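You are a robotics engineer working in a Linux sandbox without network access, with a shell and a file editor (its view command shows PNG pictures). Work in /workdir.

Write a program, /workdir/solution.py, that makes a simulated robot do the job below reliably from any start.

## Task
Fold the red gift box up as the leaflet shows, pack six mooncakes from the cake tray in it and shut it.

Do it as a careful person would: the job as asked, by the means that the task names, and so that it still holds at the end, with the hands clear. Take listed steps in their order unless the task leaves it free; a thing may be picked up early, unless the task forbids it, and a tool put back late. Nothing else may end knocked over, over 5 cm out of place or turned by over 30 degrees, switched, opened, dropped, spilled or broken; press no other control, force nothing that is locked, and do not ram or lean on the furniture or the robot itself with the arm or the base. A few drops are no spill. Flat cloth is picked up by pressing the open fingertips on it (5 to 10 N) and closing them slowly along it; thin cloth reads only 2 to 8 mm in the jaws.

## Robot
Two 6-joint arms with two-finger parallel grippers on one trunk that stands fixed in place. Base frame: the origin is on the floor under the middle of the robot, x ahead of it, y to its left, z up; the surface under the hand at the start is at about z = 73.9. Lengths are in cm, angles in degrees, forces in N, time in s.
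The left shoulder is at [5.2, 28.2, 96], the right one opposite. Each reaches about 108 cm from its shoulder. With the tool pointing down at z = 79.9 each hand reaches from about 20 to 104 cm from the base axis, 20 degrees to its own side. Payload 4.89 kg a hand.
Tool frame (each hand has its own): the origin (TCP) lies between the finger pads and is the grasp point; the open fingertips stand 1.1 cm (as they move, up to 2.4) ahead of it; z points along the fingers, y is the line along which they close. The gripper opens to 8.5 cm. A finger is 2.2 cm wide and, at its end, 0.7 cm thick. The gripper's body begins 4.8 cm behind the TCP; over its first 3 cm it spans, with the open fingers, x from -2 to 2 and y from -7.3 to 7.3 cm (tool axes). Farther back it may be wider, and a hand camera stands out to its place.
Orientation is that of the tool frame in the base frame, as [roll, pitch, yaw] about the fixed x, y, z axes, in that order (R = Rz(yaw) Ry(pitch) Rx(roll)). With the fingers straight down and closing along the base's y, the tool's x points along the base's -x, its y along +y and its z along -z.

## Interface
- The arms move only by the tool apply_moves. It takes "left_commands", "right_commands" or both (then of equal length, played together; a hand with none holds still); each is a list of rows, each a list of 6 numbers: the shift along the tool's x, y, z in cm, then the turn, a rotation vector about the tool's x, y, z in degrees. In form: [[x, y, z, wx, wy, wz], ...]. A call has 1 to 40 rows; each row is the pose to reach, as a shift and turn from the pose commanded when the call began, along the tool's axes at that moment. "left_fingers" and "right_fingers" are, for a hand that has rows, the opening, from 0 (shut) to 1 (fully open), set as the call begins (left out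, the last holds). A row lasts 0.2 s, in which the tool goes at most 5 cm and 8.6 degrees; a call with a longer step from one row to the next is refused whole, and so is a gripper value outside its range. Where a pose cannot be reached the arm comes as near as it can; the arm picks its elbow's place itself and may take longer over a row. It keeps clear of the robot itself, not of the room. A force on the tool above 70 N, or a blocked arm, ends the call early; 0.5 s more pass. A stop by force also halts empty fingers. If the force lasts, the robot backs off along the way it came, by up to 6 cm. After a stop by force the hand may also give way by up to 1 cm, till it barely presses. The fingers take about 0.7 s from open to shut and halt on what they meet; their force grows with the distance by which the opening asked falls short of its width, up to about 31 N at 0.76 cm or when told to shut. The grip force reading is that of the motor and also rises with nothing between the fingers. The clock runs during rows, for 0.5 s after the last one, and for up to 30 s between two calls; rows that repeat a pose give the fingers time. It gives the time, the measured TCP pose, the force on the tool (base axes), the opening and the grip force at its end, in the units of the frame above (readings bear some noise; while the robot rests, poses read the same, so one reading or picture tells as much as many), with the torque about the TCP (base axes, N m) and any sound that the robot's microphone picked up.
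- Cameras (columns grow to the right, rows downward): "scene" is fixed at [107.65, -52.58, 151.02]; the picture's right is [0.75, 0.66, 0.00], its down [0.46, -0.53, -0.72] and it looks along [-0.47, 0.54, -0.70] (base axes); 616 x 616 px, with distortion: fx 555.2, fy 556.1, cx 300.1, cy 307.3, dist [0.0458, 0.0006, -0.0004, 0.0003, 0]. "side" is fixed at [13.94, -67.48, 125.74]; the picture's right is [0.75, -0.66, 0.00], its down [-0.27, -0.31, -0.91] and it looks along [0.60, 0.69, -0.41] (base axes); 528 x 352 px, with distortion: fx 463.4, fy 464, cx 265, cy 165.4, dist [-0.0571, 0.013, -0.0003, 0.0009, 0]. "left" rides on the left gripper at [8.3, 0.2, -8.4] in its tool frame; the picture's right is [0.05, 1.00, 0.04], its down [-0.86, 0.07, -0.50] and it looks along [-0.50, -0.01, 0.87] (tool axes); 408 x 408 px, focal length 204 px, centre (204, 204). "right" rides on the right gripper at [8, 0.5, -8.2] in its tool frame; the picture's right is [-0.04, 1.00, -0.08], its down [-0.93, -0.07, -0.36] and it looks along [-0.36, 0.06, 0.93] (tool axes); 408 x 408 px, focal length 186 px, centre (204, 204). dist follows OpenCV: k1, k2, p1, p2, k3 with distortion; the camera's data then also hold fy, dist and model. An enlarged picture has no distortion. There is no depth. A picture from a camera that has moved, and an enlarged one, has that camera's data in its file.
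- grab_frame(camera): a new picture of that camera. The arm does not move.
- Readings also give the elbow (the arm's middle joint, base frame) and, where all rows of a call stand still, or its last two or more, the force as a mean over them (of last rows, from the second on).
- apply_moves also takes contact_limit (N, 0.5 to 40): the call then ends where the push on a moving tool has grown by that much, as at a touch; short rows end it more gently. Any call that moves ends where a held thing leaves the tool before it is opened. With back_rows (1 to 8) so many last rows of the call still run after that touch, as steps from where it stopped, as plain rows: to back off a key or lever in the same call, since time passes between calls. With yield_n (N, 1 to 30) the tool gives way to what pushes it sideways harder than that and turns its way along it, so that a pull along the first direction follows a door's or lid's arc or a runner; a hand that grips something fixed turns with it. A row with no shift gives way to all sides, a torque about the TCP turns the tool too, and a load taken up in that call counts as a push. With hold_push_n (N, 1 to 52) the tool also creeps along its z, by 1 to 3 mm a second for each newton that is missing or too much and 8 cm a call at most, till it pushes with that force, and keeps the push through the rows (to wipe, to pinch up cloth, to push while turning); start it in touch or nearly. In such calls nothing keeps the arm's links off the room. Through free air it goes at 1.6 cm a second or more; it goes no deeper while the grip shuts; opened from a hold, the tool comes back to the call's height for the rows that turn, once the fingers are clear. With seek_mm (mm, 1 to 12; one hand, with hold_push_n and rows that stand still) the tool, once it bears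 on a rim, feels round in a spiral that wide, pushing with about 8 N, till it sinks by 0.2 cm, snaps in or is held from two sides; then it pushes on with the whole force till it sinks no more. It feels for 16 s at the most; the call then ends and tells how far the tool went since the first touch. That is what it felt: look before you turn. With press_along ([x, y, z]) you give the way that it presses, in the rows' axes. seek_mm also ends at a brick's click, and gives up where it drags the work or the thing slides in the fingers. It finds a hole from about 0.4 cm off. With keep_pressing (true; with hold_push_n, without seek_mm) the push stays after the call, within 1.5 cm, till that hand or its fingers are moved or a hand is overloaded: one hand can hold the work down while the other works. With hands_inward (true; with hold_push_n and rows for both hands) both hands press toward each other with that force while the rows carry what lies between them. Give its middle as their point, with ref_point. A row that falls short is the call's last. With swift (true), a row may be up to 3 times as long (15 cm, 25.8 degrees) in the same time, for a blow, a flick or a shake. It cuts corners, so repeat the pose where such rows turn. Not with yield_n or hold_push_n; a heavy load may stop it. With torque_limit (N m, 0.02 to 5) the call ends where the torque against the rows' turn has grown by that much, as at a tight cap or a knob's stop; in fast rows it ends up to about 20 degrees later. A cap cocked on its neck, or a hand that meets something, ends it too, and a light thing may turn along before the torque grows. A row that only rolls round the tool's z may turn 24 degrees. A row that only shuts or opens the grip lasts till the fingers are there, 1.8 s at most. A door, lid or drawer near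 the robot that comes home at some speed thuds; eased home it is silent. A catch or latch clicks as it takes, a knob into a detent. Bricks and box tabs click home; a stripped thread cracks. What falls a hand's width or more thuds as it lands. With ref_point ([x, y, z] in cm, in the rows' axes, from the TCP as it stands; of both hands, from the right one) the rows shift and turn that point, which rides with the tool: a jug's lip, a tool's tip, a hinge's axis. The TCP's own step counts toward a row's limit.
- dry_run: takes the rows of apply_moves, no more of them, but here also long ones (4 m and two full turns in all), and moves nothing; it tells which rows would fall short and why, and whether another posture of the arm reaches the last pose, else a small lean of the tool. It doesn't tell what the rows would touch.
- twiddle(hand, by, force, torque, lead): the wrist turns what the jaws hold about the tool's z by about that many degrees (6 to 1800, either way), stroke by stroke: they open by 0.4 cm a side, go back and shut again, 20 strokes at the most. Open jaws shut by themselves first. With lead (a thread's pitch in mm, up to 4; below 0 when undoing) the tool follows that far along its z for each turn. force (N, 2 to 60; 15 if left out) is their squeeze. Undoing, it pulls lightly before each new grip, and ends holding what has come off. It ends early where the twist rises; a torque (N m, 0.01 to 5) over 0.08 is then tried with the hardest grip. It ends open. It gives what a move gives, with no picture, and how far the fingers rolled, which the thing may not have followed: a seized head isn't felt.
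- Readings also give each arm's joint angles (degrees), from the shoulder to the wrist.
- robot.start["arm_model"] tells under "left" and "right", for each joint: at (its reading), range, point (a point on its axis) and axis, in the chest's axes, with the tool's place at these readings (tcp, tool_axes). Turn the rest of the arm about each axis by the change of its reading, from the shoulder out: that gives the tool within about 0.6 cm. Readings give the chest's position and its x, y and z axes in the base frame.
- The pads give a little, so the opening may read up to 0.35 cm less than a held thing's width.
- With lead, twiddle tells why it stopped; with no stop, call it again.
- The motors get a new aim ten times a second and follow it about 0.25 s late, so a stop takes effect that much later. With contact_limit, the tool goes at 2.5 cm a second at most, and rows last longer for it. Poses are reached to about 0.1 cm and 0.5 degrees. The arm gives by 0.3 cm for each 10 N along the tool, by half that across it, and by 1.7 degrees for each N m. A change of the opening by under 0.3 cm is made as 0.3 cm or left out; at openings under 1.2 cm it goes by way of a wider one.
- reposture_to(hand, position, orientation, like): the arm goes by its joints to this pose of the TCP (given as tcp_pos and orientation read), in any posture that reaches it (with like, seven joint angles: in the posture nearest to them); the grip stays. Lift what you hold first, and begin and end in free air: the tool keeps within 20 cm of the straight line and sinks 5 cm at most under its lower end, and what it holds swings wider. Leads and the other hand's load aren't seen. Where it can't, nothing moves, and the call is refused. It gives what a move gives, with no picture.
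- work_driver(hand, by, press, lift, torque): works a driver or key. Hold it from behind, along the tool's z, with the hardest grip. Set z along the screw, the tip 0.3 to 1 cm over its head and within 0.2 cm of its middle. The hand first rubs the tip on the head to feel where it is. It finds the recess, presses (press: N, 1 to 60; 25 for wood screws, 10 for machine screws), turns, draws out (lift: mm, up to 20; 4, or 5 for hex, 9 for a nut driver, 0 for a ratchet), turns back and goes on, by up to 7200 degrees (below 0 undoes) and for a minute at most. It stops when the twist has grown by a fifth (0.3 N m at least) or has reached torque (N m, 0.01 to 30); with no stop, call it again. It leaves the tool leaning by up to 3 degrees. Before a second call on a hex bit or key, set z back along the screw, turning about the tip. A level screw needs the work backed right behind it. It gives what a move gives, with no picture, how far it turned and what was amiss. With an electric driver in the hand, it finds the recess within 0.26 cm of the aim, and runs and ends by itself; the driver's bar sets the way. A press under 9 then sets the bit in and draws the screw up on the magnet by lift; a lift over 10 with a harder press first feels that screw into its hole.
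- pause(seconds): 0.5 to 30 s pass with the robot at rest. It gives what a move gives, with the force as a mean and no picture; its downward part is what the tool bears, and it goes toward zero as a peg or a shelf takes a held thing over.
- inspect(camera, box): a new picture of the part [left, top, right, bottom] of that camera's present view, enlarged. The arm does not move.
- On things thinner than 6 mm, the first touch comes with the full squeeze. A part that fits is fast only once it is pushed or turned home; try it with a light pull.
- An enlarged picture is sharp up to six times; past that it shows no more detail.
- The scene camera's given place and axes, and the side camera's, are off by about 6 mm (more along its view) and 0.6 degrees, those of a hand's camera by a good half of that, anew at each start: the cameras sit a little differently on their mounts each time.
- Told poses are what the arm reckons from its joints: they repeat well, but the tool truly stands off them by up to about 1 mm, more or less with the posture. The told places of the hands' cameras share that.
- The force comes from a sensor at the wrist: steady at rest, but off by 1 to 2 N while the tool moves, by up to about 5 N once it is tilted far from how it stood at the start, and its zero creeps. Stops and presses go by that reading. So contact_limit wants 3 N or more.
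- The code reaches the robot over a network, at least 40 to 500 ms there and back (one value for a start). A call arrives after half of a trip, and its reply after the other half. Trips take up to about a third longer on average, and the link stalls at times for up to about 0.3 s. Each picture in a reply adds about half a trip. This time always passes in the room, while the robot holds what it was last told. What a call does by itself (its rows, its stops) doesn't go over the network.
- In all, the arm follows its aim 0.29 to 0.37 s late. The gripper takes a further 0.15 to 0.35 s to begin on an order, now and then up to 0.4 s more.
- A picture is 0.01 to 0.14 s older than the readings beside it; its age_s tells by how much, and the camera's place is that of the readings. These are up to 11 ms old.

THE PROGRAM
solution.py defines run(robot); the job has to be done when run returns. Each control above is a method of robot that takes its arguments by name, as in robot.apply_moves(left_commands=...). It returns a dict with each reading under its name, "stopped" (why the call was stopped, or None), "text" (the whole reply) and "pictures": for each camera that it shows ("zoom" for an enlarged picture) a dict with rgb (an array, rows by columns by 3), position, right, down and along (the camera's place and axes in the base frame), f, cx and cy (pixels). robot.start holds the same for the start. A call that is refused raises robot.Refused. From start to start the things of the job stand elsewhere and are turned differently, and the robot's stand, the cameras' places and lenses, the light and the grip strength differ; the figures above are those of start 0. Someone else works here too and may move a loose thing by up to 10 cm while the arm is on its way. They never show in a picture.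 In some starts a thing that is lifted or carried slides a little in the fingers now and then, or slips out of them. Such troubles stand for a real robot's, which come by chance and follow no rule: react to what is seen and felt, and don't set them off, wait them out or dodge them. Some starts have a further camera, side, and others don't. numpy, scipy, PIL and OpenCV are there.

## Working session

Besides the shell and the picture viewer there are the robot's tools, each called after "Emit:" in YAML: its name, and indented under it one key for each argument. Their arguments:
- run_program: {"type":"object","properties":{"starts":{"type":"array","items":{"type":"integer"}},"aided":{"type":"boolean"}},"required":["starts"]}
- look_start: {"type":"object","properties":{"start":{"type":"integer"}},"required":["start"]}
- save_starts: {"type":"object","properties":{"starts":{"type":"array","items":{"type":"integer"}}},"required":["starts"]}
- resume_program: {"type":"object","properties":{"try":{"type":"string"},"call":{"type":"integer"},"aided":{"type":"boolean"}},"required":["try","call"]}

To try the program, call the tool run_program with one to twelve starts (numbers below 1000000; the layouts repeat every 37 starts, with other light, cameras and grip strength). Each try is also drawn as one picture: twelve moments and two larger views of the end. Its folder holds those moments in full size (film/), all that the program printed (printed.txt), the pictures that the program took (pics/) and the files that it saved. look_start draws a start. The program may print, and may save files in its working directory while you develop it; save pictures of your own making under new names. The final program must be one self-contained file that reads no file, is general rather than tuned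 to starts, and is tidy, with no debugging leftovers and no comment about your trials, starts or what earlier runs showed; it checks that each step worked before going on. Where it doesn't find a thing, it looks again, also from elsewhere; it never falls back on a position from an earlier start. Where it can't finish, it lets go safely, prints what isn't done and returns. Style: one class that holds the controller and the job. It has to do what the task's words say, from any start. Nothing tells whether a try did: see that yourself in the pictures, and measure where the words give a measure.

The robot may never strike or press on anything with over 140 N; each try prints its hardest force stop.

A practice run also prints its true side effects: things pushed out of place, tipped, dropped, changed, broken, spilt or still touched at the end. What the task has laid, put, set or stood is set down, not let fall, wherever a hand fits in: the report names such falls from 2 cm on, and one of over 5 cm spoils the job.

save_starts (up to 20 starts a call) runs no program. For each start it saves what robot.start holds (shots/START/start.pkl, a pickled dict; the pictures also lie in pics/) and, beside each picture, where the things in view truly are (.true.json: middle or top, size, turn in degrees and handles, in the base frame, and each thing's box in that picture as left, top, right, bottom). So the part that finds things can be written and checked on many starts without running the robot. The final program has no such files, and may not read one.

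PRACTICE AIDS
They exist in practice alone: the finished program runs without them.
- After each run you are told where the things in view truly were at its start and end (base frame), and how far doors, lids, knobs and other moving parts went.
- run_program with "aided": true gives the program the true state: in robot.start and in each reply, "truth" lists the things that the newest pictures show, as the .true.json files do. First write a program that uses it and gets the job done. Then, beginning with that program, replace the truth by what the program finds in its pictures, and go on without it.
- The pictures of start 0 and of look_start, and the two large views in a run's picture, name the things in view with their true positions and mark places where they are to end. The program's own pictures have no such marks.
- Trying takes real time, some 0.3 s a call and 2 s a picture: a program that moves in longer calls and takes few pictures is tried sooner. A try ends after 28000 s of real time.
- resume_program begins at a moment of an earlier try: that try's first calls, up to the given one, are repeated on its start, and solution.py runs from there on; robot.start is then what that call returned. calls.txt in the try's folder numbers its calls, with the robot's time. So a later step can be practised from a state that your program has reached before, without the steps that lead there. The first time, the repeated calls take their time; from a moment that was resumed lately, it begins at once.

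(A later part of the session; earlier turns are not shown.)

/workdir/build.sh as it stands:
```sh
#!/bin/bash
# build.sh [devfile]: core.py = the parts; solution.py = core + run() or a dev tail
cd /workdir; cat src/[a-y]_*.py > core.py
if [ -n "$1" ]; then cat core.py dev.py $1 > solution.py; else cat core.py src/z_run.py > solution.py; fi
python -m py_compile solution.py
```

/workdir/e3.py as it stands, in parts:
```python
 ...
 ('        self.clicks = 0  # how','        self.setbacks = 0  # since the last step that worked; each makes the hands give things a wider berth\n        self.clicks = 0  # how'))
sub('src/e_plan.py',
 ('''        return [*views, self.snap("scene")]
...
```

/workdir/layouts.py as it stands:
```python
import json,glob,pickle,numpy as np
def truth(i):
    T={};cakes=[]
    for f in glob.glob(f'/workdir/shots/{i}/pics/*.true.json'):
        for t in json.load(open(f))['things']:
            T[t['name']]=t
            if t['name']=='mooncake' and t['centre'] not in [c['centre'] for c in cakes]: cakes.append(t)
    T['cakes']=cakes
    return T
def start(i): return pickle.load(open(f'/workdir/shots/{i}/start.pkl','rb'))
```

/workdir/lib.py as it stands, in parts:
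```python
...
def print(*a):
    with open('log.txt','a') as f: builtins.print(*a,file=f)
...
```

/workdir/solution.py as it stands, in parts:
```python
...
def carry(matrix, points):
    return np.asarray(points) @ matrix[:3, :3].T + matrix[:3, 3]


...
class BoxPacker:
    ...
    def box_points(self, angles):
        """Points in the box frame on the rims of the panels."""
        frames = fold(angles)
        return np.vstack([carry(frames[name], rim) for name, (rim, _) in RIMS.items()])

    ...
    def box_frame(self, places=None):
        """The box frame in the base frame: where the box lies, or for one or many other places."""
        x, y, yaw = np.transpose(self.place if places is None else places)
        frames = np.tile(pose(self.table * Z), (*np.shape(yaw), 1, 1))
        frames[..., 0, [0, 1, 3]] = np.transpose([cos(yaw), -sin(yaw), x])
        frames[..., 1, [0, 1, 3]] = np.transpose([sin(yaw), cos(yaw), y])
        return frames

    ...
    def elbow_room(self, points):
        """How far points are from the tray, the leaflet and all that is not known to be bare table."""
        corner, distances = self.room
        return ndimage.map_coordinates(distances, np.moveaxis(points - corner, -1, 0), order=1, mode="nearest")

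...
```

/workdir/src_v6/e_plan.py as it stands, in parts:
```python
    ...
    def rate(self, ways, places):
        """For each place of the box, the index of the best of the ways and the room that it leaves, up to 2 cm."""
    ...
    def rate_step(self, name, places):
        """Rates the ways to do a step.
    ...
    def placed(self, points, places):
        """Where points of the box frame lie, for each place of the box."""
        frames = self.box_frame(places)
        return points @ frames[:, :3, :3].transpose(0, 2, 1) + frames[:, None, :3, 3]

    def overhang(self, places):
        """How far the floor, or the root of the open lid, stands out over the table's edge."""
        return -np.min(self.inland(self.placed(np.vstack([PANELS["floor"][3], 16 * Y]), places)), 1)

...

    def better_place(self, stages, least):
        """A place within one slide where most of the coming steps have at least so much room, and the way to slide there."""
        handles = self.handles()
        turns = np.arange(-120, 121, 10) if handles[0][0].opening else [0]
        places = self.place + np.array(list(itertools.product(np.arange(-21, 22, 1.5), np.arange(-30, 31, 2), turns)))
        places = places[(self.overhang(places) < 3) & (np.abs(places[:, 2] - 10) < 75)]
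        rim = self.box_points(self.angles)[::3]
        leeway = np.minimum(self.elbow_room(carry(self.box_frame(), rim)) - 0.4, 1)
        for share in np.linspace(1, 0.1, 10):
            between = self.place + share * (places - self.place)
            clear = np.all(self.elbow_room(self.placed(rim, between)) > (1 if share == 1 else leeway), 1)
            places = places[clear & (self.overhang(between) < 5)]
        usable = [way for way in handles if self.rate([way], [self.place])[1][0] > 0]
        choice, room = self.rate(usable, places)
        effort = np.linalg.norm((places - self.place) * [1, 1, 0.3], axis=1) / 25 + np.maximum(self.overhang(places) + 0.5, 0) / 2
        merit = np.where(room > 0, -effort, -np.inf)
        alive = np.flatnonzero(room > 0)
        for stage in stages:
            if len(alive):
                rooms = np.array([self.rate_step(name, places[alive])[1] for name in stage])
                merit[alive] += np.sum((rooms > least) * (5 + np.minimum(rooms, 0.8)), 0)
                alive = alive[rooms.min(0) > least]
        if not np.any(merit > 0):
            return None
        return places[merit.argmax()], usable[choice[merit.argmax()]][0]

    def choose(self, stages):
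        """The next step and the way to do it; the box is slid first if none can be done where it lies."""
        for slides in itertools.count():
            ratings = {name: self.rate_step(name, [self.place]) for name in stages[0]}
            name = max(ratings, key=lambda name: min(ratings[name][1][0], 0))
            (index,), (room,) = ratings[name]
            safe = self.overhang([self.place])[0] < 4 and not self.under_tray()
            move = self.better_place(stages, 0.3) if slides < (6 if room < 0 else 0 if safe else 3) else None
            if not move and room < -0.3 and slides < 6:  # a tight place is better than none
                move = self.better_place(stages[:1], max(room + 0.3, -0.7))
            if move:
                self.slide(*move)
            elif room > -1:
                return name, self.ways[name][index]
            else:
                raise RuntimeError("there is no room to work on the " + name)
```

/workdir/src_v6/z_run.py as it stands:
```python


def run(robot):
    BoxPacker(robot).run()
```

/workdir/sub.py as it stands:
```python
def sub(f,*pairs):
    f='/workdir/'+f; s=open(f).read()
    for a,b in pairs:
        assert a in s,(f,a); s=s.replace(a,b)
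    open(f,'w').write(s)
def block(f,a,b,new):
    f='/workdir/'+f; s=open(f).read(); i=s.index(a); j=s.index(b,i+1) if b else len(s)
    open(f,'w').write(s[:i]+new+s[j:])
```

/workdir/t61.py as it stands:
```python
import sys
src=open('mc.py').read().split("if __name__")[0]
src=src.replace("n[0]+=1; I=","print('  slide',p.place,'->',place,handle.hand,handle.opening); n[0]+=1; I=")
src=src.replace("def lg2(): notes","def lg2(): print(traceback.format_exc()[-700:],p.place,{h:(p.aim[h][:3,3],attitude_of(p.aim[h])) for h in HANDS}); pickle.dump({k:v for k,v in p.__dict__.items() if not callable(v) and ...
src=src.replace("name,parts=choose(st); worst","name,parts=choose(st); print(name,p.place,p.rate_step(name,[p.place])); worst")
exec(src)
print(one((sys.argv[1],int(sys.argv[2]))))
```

```bash
cd /workdir && python - <<'E'
from sub import *
block('src/e_plan.py','    def better_place','    def choose','''    def better_place(self, stages, least, stuck=False):
        """A place within one slide where most of the coming steps have at least so much room, and the way to slide there.

        If the work is stuck and every such place takes more than one slide, it is the nearest stop on the way.
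        """
        handles, weights = self.handles(), [1, 1, 0.3]
        turns = np.arange(-120, 121, 10) if handles[0][0].opening else [0]
        places = self.place + np.array(list(itertools.product(np.arange(-21, 22, 1.5), np.arange(-30, 31, 2), turns)))
        places = places[(self.overhang(places) < 3) & (np.abs(places[:, 2] - 10) < 75)]
        rim = self.box_points(self.angles)[::3]
        places = places[np.all(self.elbow_room(self.placed(rim, places)) > 1, 1)]
        usable = [way for way in handles if self.rate([way], [self.place])[1][0] > 0]
        choice, room = self.rate(usable, places)
        direct, alive = room > 0, np.flatnonzero(room > 0)
        leeway = np.minimum(self.elbow_room(carry(self.box_frame(), rim)) - 0.4, 1)
        for share in np.linspace(0.1, 0.9, 9):
            between = self.place + share * (places - self.place)
            direct &= np.all(self.elbow_room(self.placed(rim, between)) > leeway, 1) & (self.overhang(between) < 5)
        merit = -np.linalg.norm((places - self.place) * weights, axis=1) / 25 - np.maximum(self.overhang(places) + 0.5, 0) / 2
        for stage in stages:
            if len(alive):
                rooms = np.array([self.rate_step(name, places[alive])[1] for name in stage])
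                merit[alive] += np.sum((rooms > least) * (5 + np.minimum(rooms, 0.8)), 0)
                alive = alive[rooms.min(0) > least]
        if not np.any(merit[direct] > 0):
            if not (stuck and np.any(direct) and np.any(merit > 0)):
                return None
            merit = -cdist(places * weights, places[merit > 0] * weights).mean(1)
        best = np.argmax(np.where(direct, merit, -np.inf))
        return places[best], usable[choice[best]][0]

''')
sub('src/e_plan.py',('max(room + 0.3, -0.7))','max(room + 0.3, -0.7), stuck=room <= -1)'))
E
./build.sh && cp final_v6.py solution.py && awk 'length>130' src/*.py; python t61.py 051_start45 3 | uniq | grep -v "^  [ F]"| cut -c1-120; python t61.py 050_start24 1 | uniq | cut -c1-220;  python t61.py 068_start2003 4 | uniq | cut -c1-220
```

```text
far side [66.94 36.04 38.2 ] (array([0]), array([1.15]))
  slide [66.94 35.88 40.36] -> [62.44 35.88  0.36] left 2.8
near side [62.14 35.67  0.24] (array([1]), array([1.51]))
near front ear [62.79 35.92  1.37] (array([0]), array([1.35]))
far front ear [63.07 35.8   0.9 ] (array([1]), array([0.12]))
near back ear [63.65 35.98  1.13] (array([0]), array([1.35]))
far back ear [64.1  35.96  0.95] (array([2]), array([0.67]))
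front wall [64.03 35.67  0.71] (array([11]), array([0.19]))
Traceback (most recent call last):
RuntimeError: the hands have no free way
 [64.03 35.67  0.71] {'left': (array([74.31, 45.43, 84.72]), array([-89.16,  -0.  ,  -0.  ])), 'right': (array([73.92, 3
front wall [63.98 35.48  0.59] (array([0]), array([0.27]))
  slide [64.18 35.07  0.75] -> [68.68 33.07 30.75] left 2.8
inner wall [68.73 33.1  30.05] (array([1]), array([1.23]))
far wing [68.64 32.68 29.48] (array([3]), array([0.83]))
flap [68.5  32.8  32.01] (array([4]), array([0.98]))
  slide [68.37 32.72 31.61] -> [65.37 26.72 31.61] left 2.8
near wing [65.45 26.67 31.82] (array([5]), array([0.81]))
back wall [65.58 26.7  32.46] (array([0]), array([0.98]))
lid [66.07 27.15 32.89] (array([0]), array([1.08]))
('051_start45', 3, True, 3, (0.1, 'far front ear'), ['the hands have no free way'])
  slide [ 81.39  49.06 -17.44] -> [ 73.89  33.06 -17.44] left 0
near side [ 74.49  34.27 -15.67] (array([3]), array([0.21]))
far side [ 74.2   34.34 -15.89] (array([0]), array([1.34]))
near front ear [ 74.47  34.05 -13.73] (array([0]), array([1.31]))
near back ear [ 74.85  33.92 -11.68] (array([0]), array([1.35]))
  slide [ 74.97  34.16 -13.17] -> [ 76.47  34.16 -33.17] left 2.8
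far front ear [ 76.35  34.3  -34.33] (array([1]), array([0.95]))
far back ear [ 75.98  34.54 -35.22] (array([2]), array([2.]))
  slide [ 76.38  34.04 -34.36] -> [71.88 36.04 15.64] left 2.8
front wall [72.16 36.71 15.54] (array([11]), array([0.28]))
inner wall [72.2  36.74 15.53] (array([2]), array([0.88]))
  slide [72.59 36.48 13.58] -> [86.09 26.48 73.58] left 2.8
near wing [86.24 26.41 73.6 ] (array([7]), array([0.36]))
far wing [86.22 26.33 72.06] (array([3]), array([0.8]))
flap [85.97 26.24 70.84] (array([6]), array([0.77]))
  slide [85.78 26.31 72.25] -> [78.28 34.31 22.25] left 2.8
  slide [78.26 34.57 22.87] -> [75.26 30.57 12.87] left 2.8
back wall [74.54 30.56 13.4 ] (array([1]), array([0.16]))
lid [74.63 30.46 13.75] (array([0]), array([0.69]))
('050_start24', 1, True, 6, (0.2, 'back wall'), [])
  slide [80.32 32.82 56.49] -> [77.32 22.82 56.49] left 0
near side [77.58 21.91 51.68] (array([7]), array([0.96]))
far side [77.51 21.69 52.55] (array([1]), array([1.88]))
near front ear [77.45 21.77 53.28] (array([0]), array([1.35]))
near back ear [77.07 22.31 54.69] (array([0]), array([0.71]))
  slide [76.92 22.17 54.07] -> [ 75.42  24.17 -45.93] left 2.8
far front ear [ 75.74  24.52 -46.96] (array([0]), array([1.35]))
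far back ear [ 75.84  24.42 -48.35] (array([2]), array([1.54]))
front wall [ 75.04  24.   -48.14] (array([0]), array([1.95]))
inner wall [ 74.47  23.77 -48.38] (array([0]), array([0.17]))
  slide [ 74.11  23.82 -50.15] -> [78.61 11.82 19.85] left 2.8
near wing [78.67 12.07 20.13] (array([4]), array([0.91]))
far wing [78.7 11.9 20.8] (array([1]), array([1.25]))
flap [79.15 11.99 18.34] (array([2]), array([1.71]))
back wall [79.2  11.91 20.28] (array([0]), array([1.14]))
  slide [79.27 11.61 22.01] -> [76.27 13.61  2.01] left 2.8
  slide [76.29 13.61 -0.36] -> [76.29 13.61  9.64] left 2.8
  slide [75.63 13.93  7.76] -> [77.13 13.93 17.76] left 2.8
lid [77.3  13.84 17.85] (array([0]), array([0.2]))
('068_start2003', 4, True, 6, (0.2, 'inner wall'), [])
```

```bash
cd /workdir && cat >> mc.py <<'E'
    L={}
    for r in R: L.setdefault(int(r[0].split('start')[1])%37,[]).append((r[3],r[4][0]))
    print(' '.join(f'{k}:{np.mean(v,0)[0]:.1f}/{np.mean(v,0)[1]:.2f}' for k,v in sorted(L.items(),key=lambda kv:-np.mean(kv[1],0)[0])))
E
python mc.py 7 > mc_v7.txt 2>&1; cat mc_v7.txt
```

```text
36 layouts; missing [36]
252 tries 252 ok; slides [ 5 99 92 33 12  6  4  1]
5 068_start2003 4 True 6 (0.2, 'inner wall') []
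8 051_start45 3 True 3 (0.1, 'far front ear') ['the hands have no free way']
24 050_start24 1 True 6 (0.2, 'back wall') []
24 050_start24 3 True 6 (0.2, 'front wall') []
24 050_start24 5 True 7 (0.6, 'inner wall') []
24 051_start61 6 True 6 (0.2, 'far wing') []
24:5.7/0.23 29:4.0/0.36 5:3.9/0.27 27:3.3/0.46 2:3.0/0.36 3:3.0/0.43 30:2.9/0.60 32:2.6/0.44 8:2.4/0.23 12:2.3/0.46 34:2.3/0.53 19:2.1/0.27 21:2.1/0.79 10:2.0/0.51 23:2.0/0.59 28:2.0/0.59 9:1.9/0.41 22:1.9/0.36 33:1.9/0.44 25:1.7/0.41 6:1.4/0.47 0:1.3/0.50 14:1.3/0.84 16:1.3/0.63 31:1.3/0.71 7:1.1/0.10 20:1.1/0.67 1:1.0/0.56 4:1.0/0.64 11:1.0/0.24 13:1.0/0.51 15:1.0/0.86 17:1.0/0.67 26:1.0/0.34 35:1.0/0.56 18:0.4/0.49
```

```bash
cd /workdir && ./build.sh full.py && tail -2 solution.py
```

```text
def run(robot):
    Dev(Count(robot)).run()
```

Emit:
run_program:
  starts: [5579,6319,6356,6393,6314,6351,6298,6335,6309,6293,6320,6297]
  aided: false

```text
start 5579: the program ran to its end; ended at 1341 s after 767 calls; force stops 0; side effects: none; picture: runs/085_start5579/film.png
truly, at the start (base frame, cm): red gift box middle [67.2, 44.7, 73.5], turned 38.0 degrees; mooncake middle [74.7, 11.2, 75.0], turned -91.0 degrees; red gift box inside top [67.1, 44.8, 73.6], turned 38.0 degrees; mooncake middle [83.5, 14.4, 75.0], turned -66.0 degrees; mooncake middle [79.8, 7.8, 75.0], turned -173.0 degrees; mooncake middle [79.2, 19.7, 75.0], turned 131.0 degrees; mooncake middle [91.9, 9.1, 75.0], turned 136.0 degrees; mooncake middle [86.7, 5.0, 75.0], turned 99.0 degrees; red gift box left side middle [57.6, 37.1, 73.5], turned to 0.0 degrees (shut 90.0, open 0.0); red gift box back wall middle [61.1, 52.4, 73.5], turned to -0.0 degrees (shut 90.0, open 0.0); red gift box left back ear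 middle [51.6, 44.8, 73.5], turned to 0.0 degrees (shut 90.0, open 0.0); red gift box front wall middle [73.3, 37.0, 73.5], turned to -0.0 degrees (shut 90.0, open 0.0); red gift box lid middle [55.3, 59.8, 73.5], turned to -0.0 degrees (shut 90.0, open 0.0); red gift box left lid wing middle [46.2, 53.2, 73.5], turned to 0.0 degrees (shut 90.0, open 0.0); red gift box left front ear middle [63.7, 29.4, 73.5], turned to -0.0 degrees (shut 90.0, open 0.0); red gift box wall top middle [75.0, 34.7, 73.5], turned to -0.0 degrees (shut 90.0, open 0.0)
truly, at the end (base frame, cm): red gift box middle [67.0, 32.7, 73.5], turned 27.0 degrees; mooncake middle [70.9, 37.8, 74.9], turned 163.0 degrees; red gift box inside top [67.0, 32.8, 73.6], turned 27.0 degrees; mooncake middle [73.0, 32.8, 74.9], turned 128.0 degrees; mooncake middle [65.8, 35.1, 74.9], turned -33.0 degrees; mooncake middle [68.2, 30.3, 74.9], turned -68.0 degrees; mooncake middle [61.1, 32.7, 74.9], turned -161.0 degrees; mooncake middle [63.5, 27.9, 74.9], turned 96.0 degrees; red gift box back wall middle [63.7, 39.2, 76.1], turned to 87.7 degrees (shut 90.0, open 0.0); red gift box left back ear middle [57.8, 35.7, 76.0], turned to 91.4 degrees (shut 90.0, open 0.0); red gift box right back ear middle [69.9, 42.0, 76.0], turned to 91.4 degrees (shut 90.0, open 0.0); red gift box lid middle [66.8, 33.2, 78.9], turned to 89.9 degrees (shut 90.0, open 0.0); red gift box left lid wing middle [58.8, 28.6, 76.9], turned to 91.2 degrees (shut 90.0, open 0.0); red gift box left side middle [58.5, 28.3, 76.1], turned to 89.7 degrees (shut 90.0, open 0.0); red gift box right lid wing middle [75.2, 37.0, 76.9], turned to 91.2 degrees (shut 90.0, open 0.0); red gift box right side middle [75.6, 37.1, 76.1], turned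 to 89.7 degrees (shut 90.0, open 0.0)
truly, parts that move: red gift box left side turns from 90 (shut) to 0 (open) degrees: 0 at the start, 0 to 157.8 on the way, 89.7 at the end; red gift box back wall turns from 90 (shut) to 0 (open) degrees: -0 at the start, -0.5 to 90.5 on the way, 87.7 at the end; red gift box left back ear turns from 90 (shut) to 0 (open) degrees: 0 at the start, -51.4 to 172 on the way, 91.4 at the end; red gift box front wall turns from 90 (shut) to 0 (open) degrees: -0 at the start, -0 to 90.5 on the way, 89.5 at the end; red gift box lid turns from 90 (shut) to 0 (open) degrees: -0 at the start, -0.7 to 89.9 on the way, 89.9 at the end; red gift box left lid wing turns from 90 (shut) to 0 (open) degrees: 0 at the start, -0.2 to 172 on the way, 91.2 at the end; red gift box left front ear turns from 90 (shut) to 0 (open) degrees: -0 at the start, -51.5 to 172 on the way, 89.6 at the end; red gift box wall top turns from 90 (shut) to 0 (open) degrees: -0 at the start, -0 to 102 on the way, 93.9 at the end
The box is folded, packed with six mooncakes and shut.

start 6319: the program ran to its end; ended at 1130 s after 704 calls; force stops 0; side effects: none; picture: runs/085_start6319/film.png
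truly, at the start (base frame, cm): red gift box middle [67.2, 44.7, 73.5], turned 38.0 degrees; mooncake middle [74.7, 11.2, 75.0], turned -91.0 degrees; red gift box inside top [67.1, 44.8, 73.6], turned 38.0 degrees; mooncake middle [83.5, 14.4, 75.0], turned -66.0 degrees; mooncake middle [79.8, 7.8, 75.0], turned -173.0 degrees; mooncake middle [79.2, 19.7, 75.0], turned 131.0 degrees; mooncake middle [91.9, 9.1, 75.0], turned 136.0 degrees; mooncake middle [86.7, 5.0, 75.0], turned 99.0 degrees; red gift box back wall middle [61.1, 52.4, 73.5], turned to -0.0 degrees (shut 90.0, open 0.0); red gift box lid middle [55.3, 59.8, 73.5], turned to -0.0 degrees (shut 90.0, open 0.0); red gift box left back ear middle [51.6, 44.8, 73.5], turned to 0.0 degrees (shut 90.0, open 0.0); red gift box left lid wing middle [46.2, 53.2, 73.5], turned to 0.0 degrees (shut 90.0, open 0.0); red gift box left side middle [57.6, 37.1, 73.5], turned to 0.0 degrees (shut 90.0, open 0.0); red gift box right back ear middle [70.7, 59.9, 73.5], turned to 0.0 degrees (shut 90.0, open 0.0); red gift box right lid wing middle [63.9, 67.1, 73.5], turned to 0.0 degrees (shut 90.0, open 0.0); red gift box lid flap middle [49.7, 66.9, 73.5], turned to 0.0 degrees (shut 90.0, open 0.0)
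truly, at the end (base frame, cm): red gift box middle [70.5, 34.4, 73.5], turned 19.0 degrees; mooncake middle [74.7, 38.9, 74.9], turned 139.0 degrees; red gift box inside top [70.4, 34.6, 73.6], turned 19.0 degrees; mooncake middle [76.4, 33.8, 74.9], turned 135.0 degrees; mooncake middle [69.6, 37.2, 74.9], turned -42.0 degrees; mooncake middle [71.4, 32.0, 74.9], turned -61.0 degrees; mooncake middle [64.6, 35.4, 74.9], turned -106.0 degrees; mooncake middle [66.3, 30.2, 74.9], turned 104.0 degrees; red gift box left back ear middle [61.7, 38.7, 76.1], turned to 91.5 degrees (shut 90.0, open 0.0); red gift box back wall middle [68.1, 41.4, 76.1], turned to 87.8 degrees (shut 90.0, open 0.0); red gift box right back ear middle [74.7, 43.3, 76.1], turned to 90.5 degrees (shut 90.0, open 0.0); red gift box lid middle [70.3, 35.0, 78.9], turned to 89.9 degrees (shut 90.0, open 0.0); red gift box left lid wing middle [61.7, 31.5, 76.9], turned to 90.7 degrees (shut 90.0, open 0.0); red gift box left side middle [61.4, 31.3, 76.1], turned to 89.2 degrees (shut 90.0, open 0.0); red gift box right lid wing middle [79.2, 37.6, 76.9], turned to 91.1 degrees (shut 90.0, open 0.0); red gift box right side middle [79.6, 37.6, 76.1], turned to 89.2 degrees (shut 90.0, open 0.0)
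truly, parts that move: red gift box back wall turns from 90 (shut) to 0 (open) degrees: -0 at the start, -0.2 to 90.5 on the way, 87.8 at the end; red gift box lid turns from 90 (shut) to 0 (open) degrees: -0 at the start, -0.4 to 89.9 on the way, 89.9 at the end; red gift box left back ear turns from 90 (shut) to 0 (open) degrees: 0 at the start, -48.9 to 172 on the way, 91.5 at the end; red gift box left lid wing turns from 90 (shut) to 0 (open) degrees: 0 at the start, 0 to 172 on the way, 90.7 at the end; red gift box left side turns from 90 (shut) to 0 (open) degrees: 0 at the start, 0 to 157.1 on the way, 89.2 at the end; red gift box right back ear turns from 90 (shut) to 0 (open) degrees: 0 at the start, -41.3 to 170.6 on the way, 90.5 at the end; red gift box right lid wing turns from 90 (shut) to 0 (open) degrees: 0 at the start, 0 to 172 on the way, 91.1 at the end; red gift box lid flap turns from 90 (shut) to 0 (open) degrees: 0 at the start, 0 to 158.4 on the way, 89.6 at the end
The box is folded, packed with six mooncakes and shut.

start 6356: the program ran to its end; ended at 1411 s after 801 calls; force stops 0; side effects: none; picture: runs/085_start6356/film.png
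truly, at the start (base frame, cm): red gift box middle [67.2, 44.7, 73.5], turned 38.0 degrees; mooncake middle [74.7, 11.2, 75.0], turned -91.0 degrees; red gift box inside top [67.1, 44.8, 73.6], turned 38.0 degrees; mooncake middle [83.5, 14.4, 75.0], turned -66.0 degrees; mooncake middle [79.8, 7.8, 75.0], turned -173.0 degrees; mooncake middle [79.2, 19.7, 75.0], turned 131.0 degrees; mooncake middle [91.9, 9.1, 75.0], turned 136.0 degrees; mooncake middle [86.7, 5.0, 75.0], turned 99.0 degrees; red gift box left side middle [57.6, 37.1, 73.5], turned to 0.0 degrees (shut 90.0, open 0.0); red gift box left front ear middle [63.7, 29.4, 73.5], turned to -0.0 degrees (shut 90.0, open 0.0); red gift box left back ear middle [51.6, 44.8, 73.5], turned to 0.0 degrees (shut 90.0, open 0.0); red gift box front wall middle [73.3, 37.0, 73.5], turned to -0.0 degrees (shut 90.0, open 0.0); red gift box wall top middle [75.0, 34.7, 73.5], turned to -0.0 degrees (shut 90.0, open 0.0); red gift box back wall middle [61.1, 52.4, 73.5], turned to -0.0 degrees (shut 90.0, open 0.0); red gift box inner wall middle [76.7, 32.5, 73.5], turned to -0.0 degrees (shut 90.0, open 0.0); red gift box left lid wing middle [46.2, 53.2, 73.5], turned to 0.0 degrees (shut 90.0, open 0.0)
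truly, at the end (base frame, cm): red gift box middle [66.5, 33.0, 73.5], turned 29.0 degrees; mooncake middle [70.1, 37.9, 74.9], turned 170.0 degrees; red gift box inside top [66.4, 33.1, 73.6], turned 29.0 degrees; mooncake middle [72.6, 33.3, 74.9], turned 135.0 degrees; mooncake middle [65.3, 35.3, 74.9], turned -42.0 degrees; mooncake middle [67.9, 30.7, 74.9], turned -62.0 degrees; mooncake middle [60.7, 32.8, 74.9], turned -155.0 degrees; mooncake middle [63.1, 28.1, 74.9], turned 103.0 degrees; red gift box back wall middle [63.0, 39.4, 76.1], turned to 87.7 degrees (shut 90.0, open 0.0); red gift box left back ear middle [57.2, 35.8, 76.0], turned to 91.4 degrees (shut 90.0, open 0.0); red gift box right back ear middle [69.2, 42.3, 76.1], turned to 91.3 degrees (shut 90.0, open 0.0); red gift box lid middle [66.2, 33.5, 79.0], turned to 89.0 degrees (shut 90.0, open 0.0); red gift box left lid wing middle [58.4, 28.7, 77.1], turned to 91.2 degrees (shut 90.0, open 0.0); red gift box left side middle [58.1, 28.4, 76.1], turned to 89.6 degrees (shut 90.0, open 0.0); red gift box right lid wing middle [74.6, 37.5, 77.1], turned to 90.1 degrees (shut 90.0, open 0.0); red gift box right side middle [74.9, 37.6, 76.1], turned to 89.4 degrees (shut 90.0, open 0.0)
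truly, parts that move: red gift box left side turns from 90 (shut) to 0 (open) degrees: 0 at the start, 0 to 157.1 on the way, 89.6 at the end; red gift box left front ear turns from 90 (shut) to 0 (open) degrees: -0 at the start, -48.7 to 172 on the way, 89.6 at the end; red gift box left back ear turns from 90 (shut) to 0 (open) degrees: 0 at the start, -48.6 to 171.6 on the way, 91.4 at the end; red gift box front wall turns from 90 (shut) to 0 (open) degrees: -0 at the start, -0 to 90.6 on the way, 89.5 at the end; red gift box wall top turns from 90 (shut) to 0 (open) degrees: -0 at the start, -0 to 101.9 on the way, 90.6 at the end; red gift box back wall turns from 90 (shut) to 0 (open) degrees: -0 at the start, -0.6 to 90.5 on the way, 87.7 at the end; red gift box inner wall turns from 90 (shut) to 0 (open) degrees: -0 at the start, -0 to 107.4 on the way, 88.6 at the end; red gift box left lid wing turns from 90 (shut) to 0 (open) degrees: 0 at the start, -0.5 to 172 on the way, 91.2 at the end
The box is folded, packed with six mooncakes and shut.

start 6393: the program ran to its end; ended at 1157 s after 731 calls; force stops 0; side effects: none; picture: runs/085_start6393/film.png
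truly, at the start (base frame, cm): red gift box middle [67.2, 44.7, 73.5], turned 38.0 degrees; mooncake middle [74.7, 11.2, 75.0], turned -91.0 degrees; red gift box inside top [67.1, 44.8, 73.6], turned 38.0 degrees; mooncake middle [83.5, 14.4, 75.0], turned -66.0 degrees; mooncake middle [79.8, 7.8, 75.0], turned -173.0 degrees; mooncake middle [79.2, 19.7, 75.0], turned 131.0 degrees; mooncake middle [91.9, 9.1, 75.0], turned 136.0 degrees; mooncake middle [86.7, 5.0, 75.0], turned 99.0 degrees; red gift box left side middle [57.6, 37.1, 73.5], turned to 0.0 degrees (shut 90.0, open 0.0); red gift box left front ear middle [63.7, 29.4, 73.5], turned to -0.0 degrees (shut 90.0, open 0.0); red gift box front wall middle [73.3, 37.0, 73.5], turned to -0.0 degrees (shut 90.0, open 0.0); red gift box left back ear middle [51.6, 44.8, 73.5], turned to 0.0 degrees (shut 90.0, open 0.0); red gift box back wall middle [61.1, 52.4, 73.5], turned to -0.0 degrees (shut 90.0, open 0.0); red gift box wall top middle [75.0, 34.7, 73.5], turned to -0.0 degrees (shut 90.0, open 0.0); red gift box inner wall middle [76.7, 32.5, 73.5], turned to -0.0 degrees (shut 90.0, open 0.0); red gift box right side middle [76.8, 52.2, 73.5], turned to -0.0 degrees (shut 90.0, open 0.0)
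truly, at the end (base frame, cm): red gift box middle [66.4, 32.9, 73.5], turned 27.0 degrees; mooncake middle [69.9, 38.0, 74.9], turned 148.0 degrees; red gift box inside top [66.3, 33.0, 73.6], turned 27.0 degrees; mooncake middle [72.6, 33.1, 74.9], turned 129.0 degrees; mooncake middle [65.1, 35.4, 74.9], turned -33.0 degrees; mooncake middle [67.7, 30.6, 74.9], turned -68.0 degrees; mooncake middle [60.4, 32.8, 74.9], turned -161.0 degrees; mooncake middle [62.9, 28.1, 74.9], turned 97.0 degrees; red gift box back wall middle [63.0, 39.4, 76.1], turned to 87.7 degrees (shut 90.0, open 0.0); red gift box left back ear middle [57.1, 35.9, 76.1], turned to 91.2 degrees (shut 90.0, open 0.0); red gift box right back ear middle [69.2, 42.2, 76.1], turned to 90.5 degrees (shut 90.0, open 0.0); red gift box lid middle [66.1, 33.4, 78.9], turned to 90.0 degrees (shut 90.0, open 0.0); red gift box left lid wing middle [58.1, 28.8, 76.9], turned to 90.8 degrees (shut 90.0, open 0.0); red gift box left side middle [57.8, 28.5, 76.1], turned to 89.5 degrees (shut 90.0, open 0.0); red gift box right lid wing middle [74.5, 37.3, 76.9], turned to 89.6 degrees (shut 90.0, open 0.0); red gift box right side middle [74.9, 37.4, 76.1], turned to 89.2 degrees (shut 90.0, open 0.0)
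truly, parts that move: red gift box left side turns from 90 (shut) to 0 (open) degrees: 0 at the start, 0 to 156.7 on the way, 89.5 at the end; red gift box left front ear turns from 90 (shut) to 0 (open) degrees: -0 at the start, -47.4 to 170.5 on the way, 89.6 at the end; red gift box front wall turns from 90 (shut) to 0 (open) degrees: -0 at the start, -0 to 90.5 on the way, 89.5 at the end; red gift box left back ear turns from 90 (shut) to 0 (open) degrees: 0 at the start, -47.3 to 172 on the way, 91.2 at the end; red gift box back wall turns from 90 (shut) to 0 (open) degrees: -0 at the start, -0.3 to 90.5 on the way, 87.7 at the end; red gift box wall top turns from 90 (shut) to 0 (open) degrees: -0 at the start, -0 to 88.2 on the way, 86 at the end; red gift box inner wall turns from 90 (shut) to 0 (open) degrees: -0 at the start, -0 to 127.6 on the way, 93.2 at the end; red gift box right side turns from 90 (shut) to 0 (open) degrees: -0 at the start, -0 to 155.1 on the way, 89.2 at the end
The box is folded, packed with six mooncakes and shut.

start 6314: the program ran to its end; ended at 1128 s after 753 calls; force stops 0; side effects: none; picture: runs/085_start6314/film.png
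truly, at the start (base frame, cm): red gift box middle [81.4, 49.2, 73.4], turned -17.0 degrees; mooncake middle [84.0, 10.7, 75.0], turned -85.0 degrees; red gift box inside top [81.4, 49.3, 73.5], turned -17.0 degrees; mooncake middle [77.0, 0.5, 75.0], turned 120.0 degrees; mooncake middle [89.5, -4.0, 75.0], turned 121.0 degrees; mooncake middle [79.3, -5.8, 75.0], turned -28.0 degrees; mooncake middle [76.2, 6.0, 75.0], turned -90.0 degrees; mooncake middle [85.6, 3.7, 75.0], turned -73.0 degrees; red gift box left front ear middle [66.8, 43.4, 73.4], turned to -0.0 degrees (shut 90.0, open 0.0); red gift box left side middle [69.7, 52.8, 73.4], turned to 0.0 degrees (shut 90.0, open 0.0); red gift box inner wall middle [76.8, 34.4, 73.4], turned to -0.0 degrees (shut 90.0, open 0.0); red gift box wall top middle [77.6, 37.1, 73.4], turned to -0.0 degrees (shut 90.0, open 0.0); red gift box front wall middle [78.5, 39.8, 73.4], turned to -0.0 degrees (shut 90.0, open 0.0); red gift box left back ear middle [72.7, 62.1, 73.4], turned to 0.0 degrees (shut 90.0, open 0.0); cake tray middle [82.4, 1.3, 73.8], turned -160.0 degrees; red gift box back wall middle [84.3, 58.6, 73.4], turned to -0.0 degrees (shut 90.0, open 0.0)
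truly, at the end (base frame, cm): red gift box middle [78.5, 26.8, 73.4], turned 13.0 degrees; mooncake middle [83.3, 30.8, 74.8], turned 179.0 degrees; red gift box inside top [78.5, 26.9, 73.5], turned 13.0 degrees; mooncake middle [84.4, 25.6, 74.8], turned -86.0 degrees; mooncake middle [77.9, 29.4, 74.8], turned -92.0 degrees; mooncake middle [79.3, 24.2, 74.8], turned -75.0 degrees; mooncake middle [72.7, 28.2, 74.8], turned 118.0 degrees; mooncake middle [74.0, 22.9, 74.8], turned -30.0 degrees; red gift box left back ear middle [70.3, 32.0, 76.0], turned to 91.0 degrees (shut 90.0, open 0.0); red gift box back wall middle [76.9, 33.9, 76.0], turned to 87.8 degrees (shut 90.0, open 0.0); red gift box right back ear middle [83.6, 35.1, 76.0], turned to 90.2 degrees (shut 90.0, open 0.0); red gift box left lid wing middle [69.5, 24.9, 76.5], turned to 90.5 degrees (shut 90.0, open 0.0); red gift box left side middle [69.1, 24.6, 76.0], turned to 89.7 degrees (shut 90.0, open 0.0); red gift box lid middle [78.4, 27.3, 78.5], turned to 92.7 degrees (shut 90.0, open 0.0); cake tray middle [82.4, 1.3, 73.8], turned -160.0 degrees; red gift box right lid wing middle [87.5, 29.0, 76.5], turned to 90.4 degrees (shut 90.0, open 0.0)
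truly, parts that move: red gift box left front ear turns from 90 (shut) to 0 (open) degrees: -0 at the start, -44.1 to 171.7 on the way, 89.6 at the end; red gift box left side turns from 90 (shut) to 0 (open) degrees: 0 at the start, 0 to 156 on the way, 89.7 at the end; red gift box inner wall turns from 90 (shut) to 0 (open) degrees: -0 at the start, -0 to 127.7 on the way, 85.9 at the end; red gift box wall top turns from 90 (shut) to 0 (open) degrees: -0 at the start, -0 to 96.3 on the way, 93.3 at the end; red gift box front wall turns from 90 (shut) to 0 (open) degrees: -0 at the start, -0 to 90.6 on the way, 89.5 at the end; red gift box left back ear turns from 90 (shut) to 0 (open) degrees: 0 at the start, -44.1 to 171.1 on the way, 91 at the end; red gift box back wall turns from 90 (shut) to 0 (open) degrees: -0 at the start, -0.7 to 90.5 on the way, 87.8 at the end; red gift box right side turns from 90 (shut) to 0 (open) degrees: 0 at the start, 0 to 154.1 on the way, 89.7 at the end
The box is folded, packed with six mooncakes and shut.

start 6351: the program ran to its end; ended at 1117 s after 696 calls; force stops 0; side effects: none; picture: runs/085_start6351/film.png
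truly, at the start (base frame, cm): red gift box middle [81.4, 49.2, 73.4], turned -17.0 degrees; mooncake middle [84.0, 10.7, 75.0], turned -85.0 degrees; red gift box inside top [81.4, 49.3, 73.5], turned -17.0 degrees; mooncake middle [77.0, 0.5, 75.0], turned 120.0 degrees; mooncake middle [89.5, -4.0, 75.0], turned 121.0 degrees; mooncake middle [79.3, -5.8, 75.0], turned -28.0 degrees; mooncake middle [76.2, 6.0, 75.0], turned -90.0 degrees; mooncake middle [85.6, 3.7, 75.0], turned -73.0 degrees; red gift box left front ear middle [66.8, 43.4, 73.4], turned to -0.0 degrees (shut 90.0, open 0.0); red gift box left side middle [69.7, 52.8, 73.4], turned to 0.0 degrees (shut 90.0, open 0.0); cake tray middle [82.4, 1.4, 73.8], turned -160.0 degrees; red gift box front wall middle [78.5, 39.8, 73.4], turned to -0.0 degrees (shut 90.0, open 0.0); red gift box wall top middle [77.6, 37.1, 73.4], turned to -0.0 degrees (shut 90.0, open 0.0); red gift box inner wall middle [76.8, 34.4, 73.4], turned to -0.0 degrees (shut 90.0, open 0.0); red gift box left back ear middle [72.7, 62.1, 73.4], turned to 0.0 degrees (shut 90.0, open 0.0); red gift box back wall middle [84.3, 58.6, 73.4], turned to -0.0 degrees (shut 90.0, open 0.0)
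truly, at the end (base frame, cm): red gift box middle [77.6, 28.0, 73.4], turned 14.0 degrees; mooncake middle [82.5, 32.1, 74.8], turned 179.0 degrees; red gift box inside top [77.6, 28.1, 73.5], turned 14.0 degrees; mooncake middle [83.8, 26.7, 74.8], turned -86.0 degrees; mooncake middle [77.2, 30.7, 74.8], turned -91.0 degrees; mooncake middle [78.6, 25.5, 74.8], turned -74.0 degrees; mooncake middle [72.1, 29.5, 74.8], turned 119.0 degrees; mooncake middle [73.4, 24.2, 74.8], turned -29.0 degrees; red gift box left back ear middle [69.3, 33.2, 76.0], turned to 89.5 degrees (shut 90.0, open 0.0); red gift box back wall middle [75.9, 35.1, 76.0], turned to 87.6 degrees (shut 90.0, open 0.0); red gift box right back ear middle [82.6, 36.4, 76.0], turned to 89.5 degrees (shut 90.0, open 0.0); red gift box left lid wing middle [68.6, 26.0, 76.9], turned to 90.8 degrees (shut 90.0, open 0.0); red gift box left side middle [68.3, 25.7, 76.0], turned to 89.6 degrees (shut 90.0, open 0.0); red gift box lid middle [77.5, 28.6, 78.9], turned to 89.8 degrees (shut 90.0, open 0.0); cake tray middle [82.4, 1.4, 73.8], turned -160.0 degrees; red gift box right lid wing middle [86.6, 30.3, 76.9], turned to 90.8 degrees (shut 90.0, open 0.0)
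truly, parts that move: red gift box left front ear turns from 90 (shut) to 0 (open) degrees: -0 at the start, -49.6 to 170.2 on the way, 89.6 at the end; red gift box left side turns from 90 (shut) to 0 (open) degrees: 0 at the start, 0 to 157.4 on the way, 89.6 at the end; red gift box front wall turns from 90 (shut) to 0 (open) degrees: -0 at the start, -0 to 90.5 on the way, 89.5 at the end; red gift box wall top turns from 90 (shut) to 0 (open) degrees: -0 at the start, -0 to 89.1 on the way, 85.8 at the end; red gift box inner wall turns from 90 (shut) to 0 (open) degrees: -0 at the start, -0 to 128.6 on the way, 93.4 at the end; red gift box left back ear turns from 90 (shut) to 0 (open) degrees: 0 at the start, -49.5 to 170.1 on the way, 89.5 at the end; red gift box back wall turns from 90 (shut) to 0 (open) degrees: -0 at the start, -0.4 to 90.5 on the way, 87.6 at the end; red gift box right side turns from 90 (shut) to 0 (open) degrees: 0 at the start, 0 to 154.4 on the way, 89.1 at the end
The box is folded, packed with six mooncakes and shut.

start 6298: the program ran to its end; ended at 1634 s after 841 calls; force stops 0; side effects: none; picture: runs/085_start6298/film.png
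truly, at the start (base frame, cm): red gift box middle [66.8, 36.0, 73.8], turned 38.0 degrees; mooncake middle [74.1, 3.1, 75.4], turned 17.0 degrees; red gift box inside top [66.8, 36.1, 73.9], turned 38.0 degrees; mooncake middle [70.8, -5.1, 75.4], turned 92.0 degrees; mooncake middle [66.9, 7.2, 75.4], turned 125.0 degrees; mooncake middle [77.7, -5.4, 75.4], turned 113.0 degrees; mooncake middle [73.2, 11.0, 75.4], turned -46.0 degrees; mooncake middle [67.9, 0.6, 75.4], turned 102.0 degrees; red gift box left side middle [57.2, 28.5, 73.8], turned to 0.0 degrees (shut 90.0, open 0.0); red gift box left back ear middle [51.2, 36.2, 73.8], turned to 0.0 degrees (shut 90.0, open 0.0); red gift box back wall middle [60.8, 43.8, 73.8], turned to -0.0 degrees (shut 90.0, open 0.0); cake tray middle [71.6, 1.7, 74.2], turned -164.0 degrees; red gift box left front ear middle [63.3, 20.7, 73.8], turned to -0.0 degrees (shut 90.0, open 0.0); red gift box front wall middle [72.9, 28.3, 73.8], turned to -0.0 degrees (shut 90.0, open 0.0); red gift box wall top middle [74.6, 26.0, 73.8], turned to -0.0 degrees (shut 90.0, open 0.0); red gift box left lid wing middle [45.9, 44.6, 73.8], turned to 0.0 degrees (shut 90.0, open 0.0)
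truly, at the end (base frame, cm): red gift box middle [65.4, 25.9, 73.8], turned 28.0 degrees; mooncake middle [68.9, 30.8, 75.2], turned -33.0 degrees; red gift box inside top [65.4, 26.0, 73.9], turned 28.0 degrees; mooncake middle [71.3, 26.2, 75.2], turned 122.0 degrees; mooncake middle [64.1, 28.3, 75.2], turned 29.0 degrees; mooncake middle [66.6, 23.7, 75.2], turned 100.0 degrees; mooncake middle [59.4, 25.9, 75.2], turned 104.0 degrees; mooncake middle [61.9, 21.1, 75.2], turned 110.0 degrees; red gift box back wall middle [62.0, 32.4, 76.4], turned to 87.9 degrees (shut 90.0, open 0.0); red gift box left back ear middle [56.2, 28.8, 76.4], turned to 92.5 degrees (shut 90.0, open 0.0); red gift box right back ear middle [68.3, 35.2, 76.4], turned to 92.5 degrees (shut 90.0, open 0.0); red gift box lid middle [65.2, 26.4, 79.2], turned to 90.8 degrees (shut 90.0, open 0.0); red gift box left lid wing middle [57.3, 21.8, 77.2], turned to 92.2 degrees (shut 90.0, open 0.0); red gift box left side middle [56.9, 21.5, 76.4], turned to 89.7 degrees (shut 90.0, open 0.0); red gift box right lid wing middle [73.5, 30.3, 77.2], turned to 92.1 degrees (shut 90.0, open 0.0); red gift box right side middle [74.0, 30.4, 76.4], turned to 89.7 degrees (shut 90.0, open 0.0)
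truly, parts that move: red gift box left side turns from 90 (shut) to 0 (open) degrees: 0 at the start, 0 to 157.4 on the way, 89.7 at the end; red gift box left back ear turns from 90 (shut) to 0 (open) degrees: 0 at the start, -49.7 to 172 on the way, 92.5 at the end; red gift box back wall turns from 90 (shut) to 0 (open) degrees: -0 at the start, -0.7 to 90.6 on the way, 87.9 at the end; red gift box left front ear turns from 90 (shut) to 0 (open) degrees: -0 at the start, -49.7 to 171.1 on the way, 89.6 at the end; red gift box front wall turns from 90 (shut) to 0 (open) degrees: -0 at the start, -0 to 90.5 on the way, 89.5 at the end; red gift box wall top turns from 90 (shut) to 0 (open) degrees: -0 at the start, -0 to 102 on the way, 93.8 at the end; red gift box left lid wing turns from 90 (shut) to 0 (open) degrees: 0 at the start, 0 to 172 on the way, 92.2 at the end; red gift box right side turns from 90 (shut) to 0 (open) degrees: 0 at the start, 0 to 155.1 on the way, 89.7 at the end
The box is folded, packed with six mooncakes and shut.

start 6335: the program ran to its end; ended at 1780 s after 902 calls; force stops 0; side effects: none; picture: runs/085_start6335/film.png
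truly, at the start (base frame, cm): red gift box middle [66.8, 36.0, 73.8], turned 38.0 degrees; mooncake middle [74.1, 3.1, 75.4], turned 17.0 degrees; red gift box inside top [66.8, 36.1, 73.9], turned 38.0 degrees; mooncake middle [70.8, -5.1, 75.4], turned 92.0 degrees; mooncake middle [66.9, 7.2, 75.4], turned 125.0 degrees; mooncake middle [77.7, -5.4, 75.4], turned 113.0 degrees; mooncake middle [73.2, 11.0, 75.4], turned -46.0 degrees; mooncake middle [67.9, 0.6, 75.4], turned 102.0 degrees; red gift box back wall middle [60.8, 43.8, 73.8], turned to -0.0 degrees (shut 90.0, open 0.0); red gift box lid middle [55.0, 51.2, 73.8], turned to -0.0 degrees (shut 90.0, open 0.0); red gift box right back ear middle [70.5, 51.2, 73.8], turned to 0.0 degrees (shut 90.0, open 0.0); red gift box right lid wing middle [63.7, 58.4, 73.8], turned to 0.0 degrees (shut 90.0, open 0.0); red gift box left back ear middle [51.2, 36.2, 73.8], turned to 0.0 degrees (shut 90.0, open 0.0); red gift box left lid wing middle [45.9, 44.6, 73.8], turned to 0.0 degrees (shut 90.0, open 0.0); red gift box lid flap middle [49.5, 58.4, 73.8], turned to 0.0 degrees (shut 90.0, open 0.0); cake tray middle [71.6, 1.7, 74.2], turned -164.0 degrees
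truly, at the end (base frame, cm): red gift box middle [66.6, 25.6, 73.8], turned 28.0 degrees; mooncake middle [70.1, 30.5, 75.2], turned -32.0 degrees; red gift box inside top [66.5, 25.8, 73.9], turned 28.0 degrees; mooncake middle [72.5, 25.7, 75.2], turned 123.0 degrees; mooncake middle [65.4, 27.9, 75.2], turned 27.0 degrees; mooncake middle [67.7, 23.2, 75.2], turned 100.0 degrees; mooncake middle [60.4, 25.4, 75.2], turned 105.0 degrees; mooncake middle [63.1, 20.7, 75.2], turned -174.0 degrees; red gift box back wall middle [63.2, 32.1, 76.4], turned to 87.8 degrees (shut 90.0, open 0.0); red gift box left back ear middle [57.3, 28.6, 76.4], turned to 92.3 degrees (shut 90.0, open 0.0); red gift box right back ear middle [69.4, 34.9, 76.4], turned to 92.3 degrees (shut 90.0, open 0.0); red gift box lid middle [66.3, 26.1, 79.3], turned to 89.7 degrees (shut 90.0, open 0.0); red gift box left lid wing middle [58.4, 21.5, 77.3], turned to 92.4 degrees (shut 90.0, open 0.0); red gift box left side middle [58.0, 21.2, 76.4], turned to 89.7 degrees (shut 90.0, open 0.0); cake tray middle [71.7, 1.6, 74.2], turned -164.0 degrees; red gift box right lid wing middle [74.6, 30.0, 77.3], turned to 92.6 degrees (shut 90.0, open 0.0)
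truly, parts that move: red gift box back wall turns from 90 (shut) to 0 (open) degrees: -0 at the start, -0.4 to 90.5 on the way, 87.8 at the end; red gift box lid turns from 90 (shut) to 0 (open) degrees: -0 at the start, -0.7 to 89.7 on the way, 89.7 at the end; red gift box right back ear turns from 90 (shut) to 0 (open) degrees: 0 at the start, -40.1 to 170.4 on the way, 92.3 at the end; red gift box right lid wing turns from 90 (shut) to 0 (open) degrees: 0 at the start, 0 to 172 on the way, 92.6 at the end; red gift box left back ear turns from 90 (shut) to 0 (open) degrees: 0 at the start, -50.1 to 171.9 on the way, 92.3 at the end; red gift box left lid wing turns from 90 (shut) to 0 (open) degrees: 0 at the start, 0 to 172 on the way, 92.4 at the end; red gift box lid flap turns from 90 (shut) to 0 (open) degrees: 0 at the start, 0 to 158.4 on the way, 89.8 at the end; red gift box front wall turns from 90 (shut) to 0 (open) degrees: -0 at the start, -0 to 90.5 on the way, 89.5 at the end
The box is folded, packed with six mooncakes and shut.

start 6309: the program ran to its end; ended at 1205 s after 608 calls; force stops 0; side effects: none; picture: runs/085_start6309/film.png
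truly, at the start (base frame, cm): red gift box middle [60.8, 37.5, 74.4], turned 19.0 degrees; mooncake middle [86.3, 9.8, 76.0], turned 66.0 degrees; red gift box inside top [60.7, 37.7, 74.5], turned 19.0 degrees; mooncake middle [76.1, 7.6, 76.0], turned -97.0 degrees; mooncake middle [80.3, 14.6, 76.0], turned -38.0 degrees; mooncake middle [80.9, 4.4, 76.0], turned -170.0 degrees; mooncake middle [76.0, 1.4, 76.0], turned 34.0 degrees; mooncake middle [70.6, 3.6, 76.0], turned -119.0 degrees; red gift box back wall middle [57.6, 46.8, 74.4], turned to -0.0 degrees (shut 90.0, open 0.0); red gift box left back ear middle [46.1, 42.8, 74.4], turned to 0.0 degrees (shut 90.0, open 0.0); red gift box lid middle [54.5, 55.8, 74.4], turned to 0.0 degrees (shut 90.0, open 0.0); red gift box left side middle [49.2, 33.6, 74.4], turned to -0.0 degrees (shut 90.0, open 0.0); red gift box left lid wing middle [43.8, 52.5, 74.4], turned to 0.0 degrees (shut 90.0, open 0.0); red gift box right back ear middle [69.1, 50.7, 74.4], turned to 0.0 degrees (shut 90.0, open 0.0); red gift box right side middle [72.3, 41.5, 74.4], turned to 0.0 degrees (shut 90.0, open 0.0); red gift box right lid wing middle [65.1, 59.8, 74.4], turned to 0.0 degrees (shut 90.0, open 0.0)
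truly, at the end (base frame, cm): red gift box middle [61.3, 29.5, 74.4], turned 19.0 degrees; mooncake middle [65.5, 33.9, 75.8], turned -34.0 degrees; red gift box inside top [61.2, 29.7, 74.5], turned 19.0 degrees; mooncake middle [67.3, 28.8, 75.8], turned -93.0 degrees; mooncake middle [60.5, 32.1, 75.8], turned -84.0 degrees; mooncake middle [62.3, 27.0, 75.8], turned 23.0 degrees; mooncake middle [55.3, 30.1, 75.8], turned -166.0 degrees; mooncake middle [57.1, 25.1, 75.8], turned 70.0 degrees; red gift box left back ear middle [52.6, 33.8, 77.0], turned to 92.0 degrees (shut 90.0, open 0.0); red gift box back wall middle [58.9, 36.4, 77.0], turned to 87.8 degrees (shut 90.0, open 0.0); red gift box right back ear middle [65.5, 38.3, 77.0], turned to 92.0 degrees (shut 90.0, open 0.0); red gift box lid middle [61.1, 30.1, 79.9], turned to 90.0 degrees (shut 90.0, open 0.0); red gift box left lid wing middle [52.6, 26.7, 77.9], turned to 92.1 degrees (shut 90.0, open 0.0); red gift box left side middle [52.2, 26.4, 77.0], turned to 89.8 degrees (shut 90.0, open 0.0); red gift box right lid wing middle [69.9, 32.7, 77.9], turned to 92.3 degrees (shut 90.0, open 0.0); red gift box right side middle [70.4, 32.7, 77.0], turned to 89.8 degrees (shut 90.0, open 0.0)
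truly, parts that move: red gift box back wall turns from 90 (shut) to 0 (open) degrees: -0 at the start, -0.3 to 90.5 on the way, 87.8 at the end; red gift box left back ear turns from 90 (shut) to 0 (open) degrees: 0 at the start, -50.9 to 172 on the way, 92 at the end; red gift box lid turns from 90 (shut) to 0 (open) degrees: 0 at the start, -0.6 to 90 on the way, 90 at the end; red gift box left side turns from 90 (shut) to 0 (open) degrees: -0 at the start, -0 to 157.7 on the way, 89.8 at the end; red gift box left lid wing turns from 90 (shut) to 0 (open) degrees: 0 at the start, -0.3 to 172 on the way, 92.1 at the end; red gift box right back ear turns from 90 (shut) to 0 (open) degrees: 0 at the start, -42.6 to 169.4 on the way, 92 at the end; red gift box right side turns from 90 (shut) to 0 (open) degrees: 0 at the start, 0 to 155.5 on the way, 89.8 at the end; red gift box right lid wing turns from 90 (shut) to 0 (open) degrees: 0 at the start, 0 to 172 on the way, 92.3 at the end
The box is folded, packed with six mooncakes and shut.

start 6293: the program ran to its end; ended at 1174 s after 746 calls; force stops 0; side effects: none; picture: runs/085_start6293/film.png
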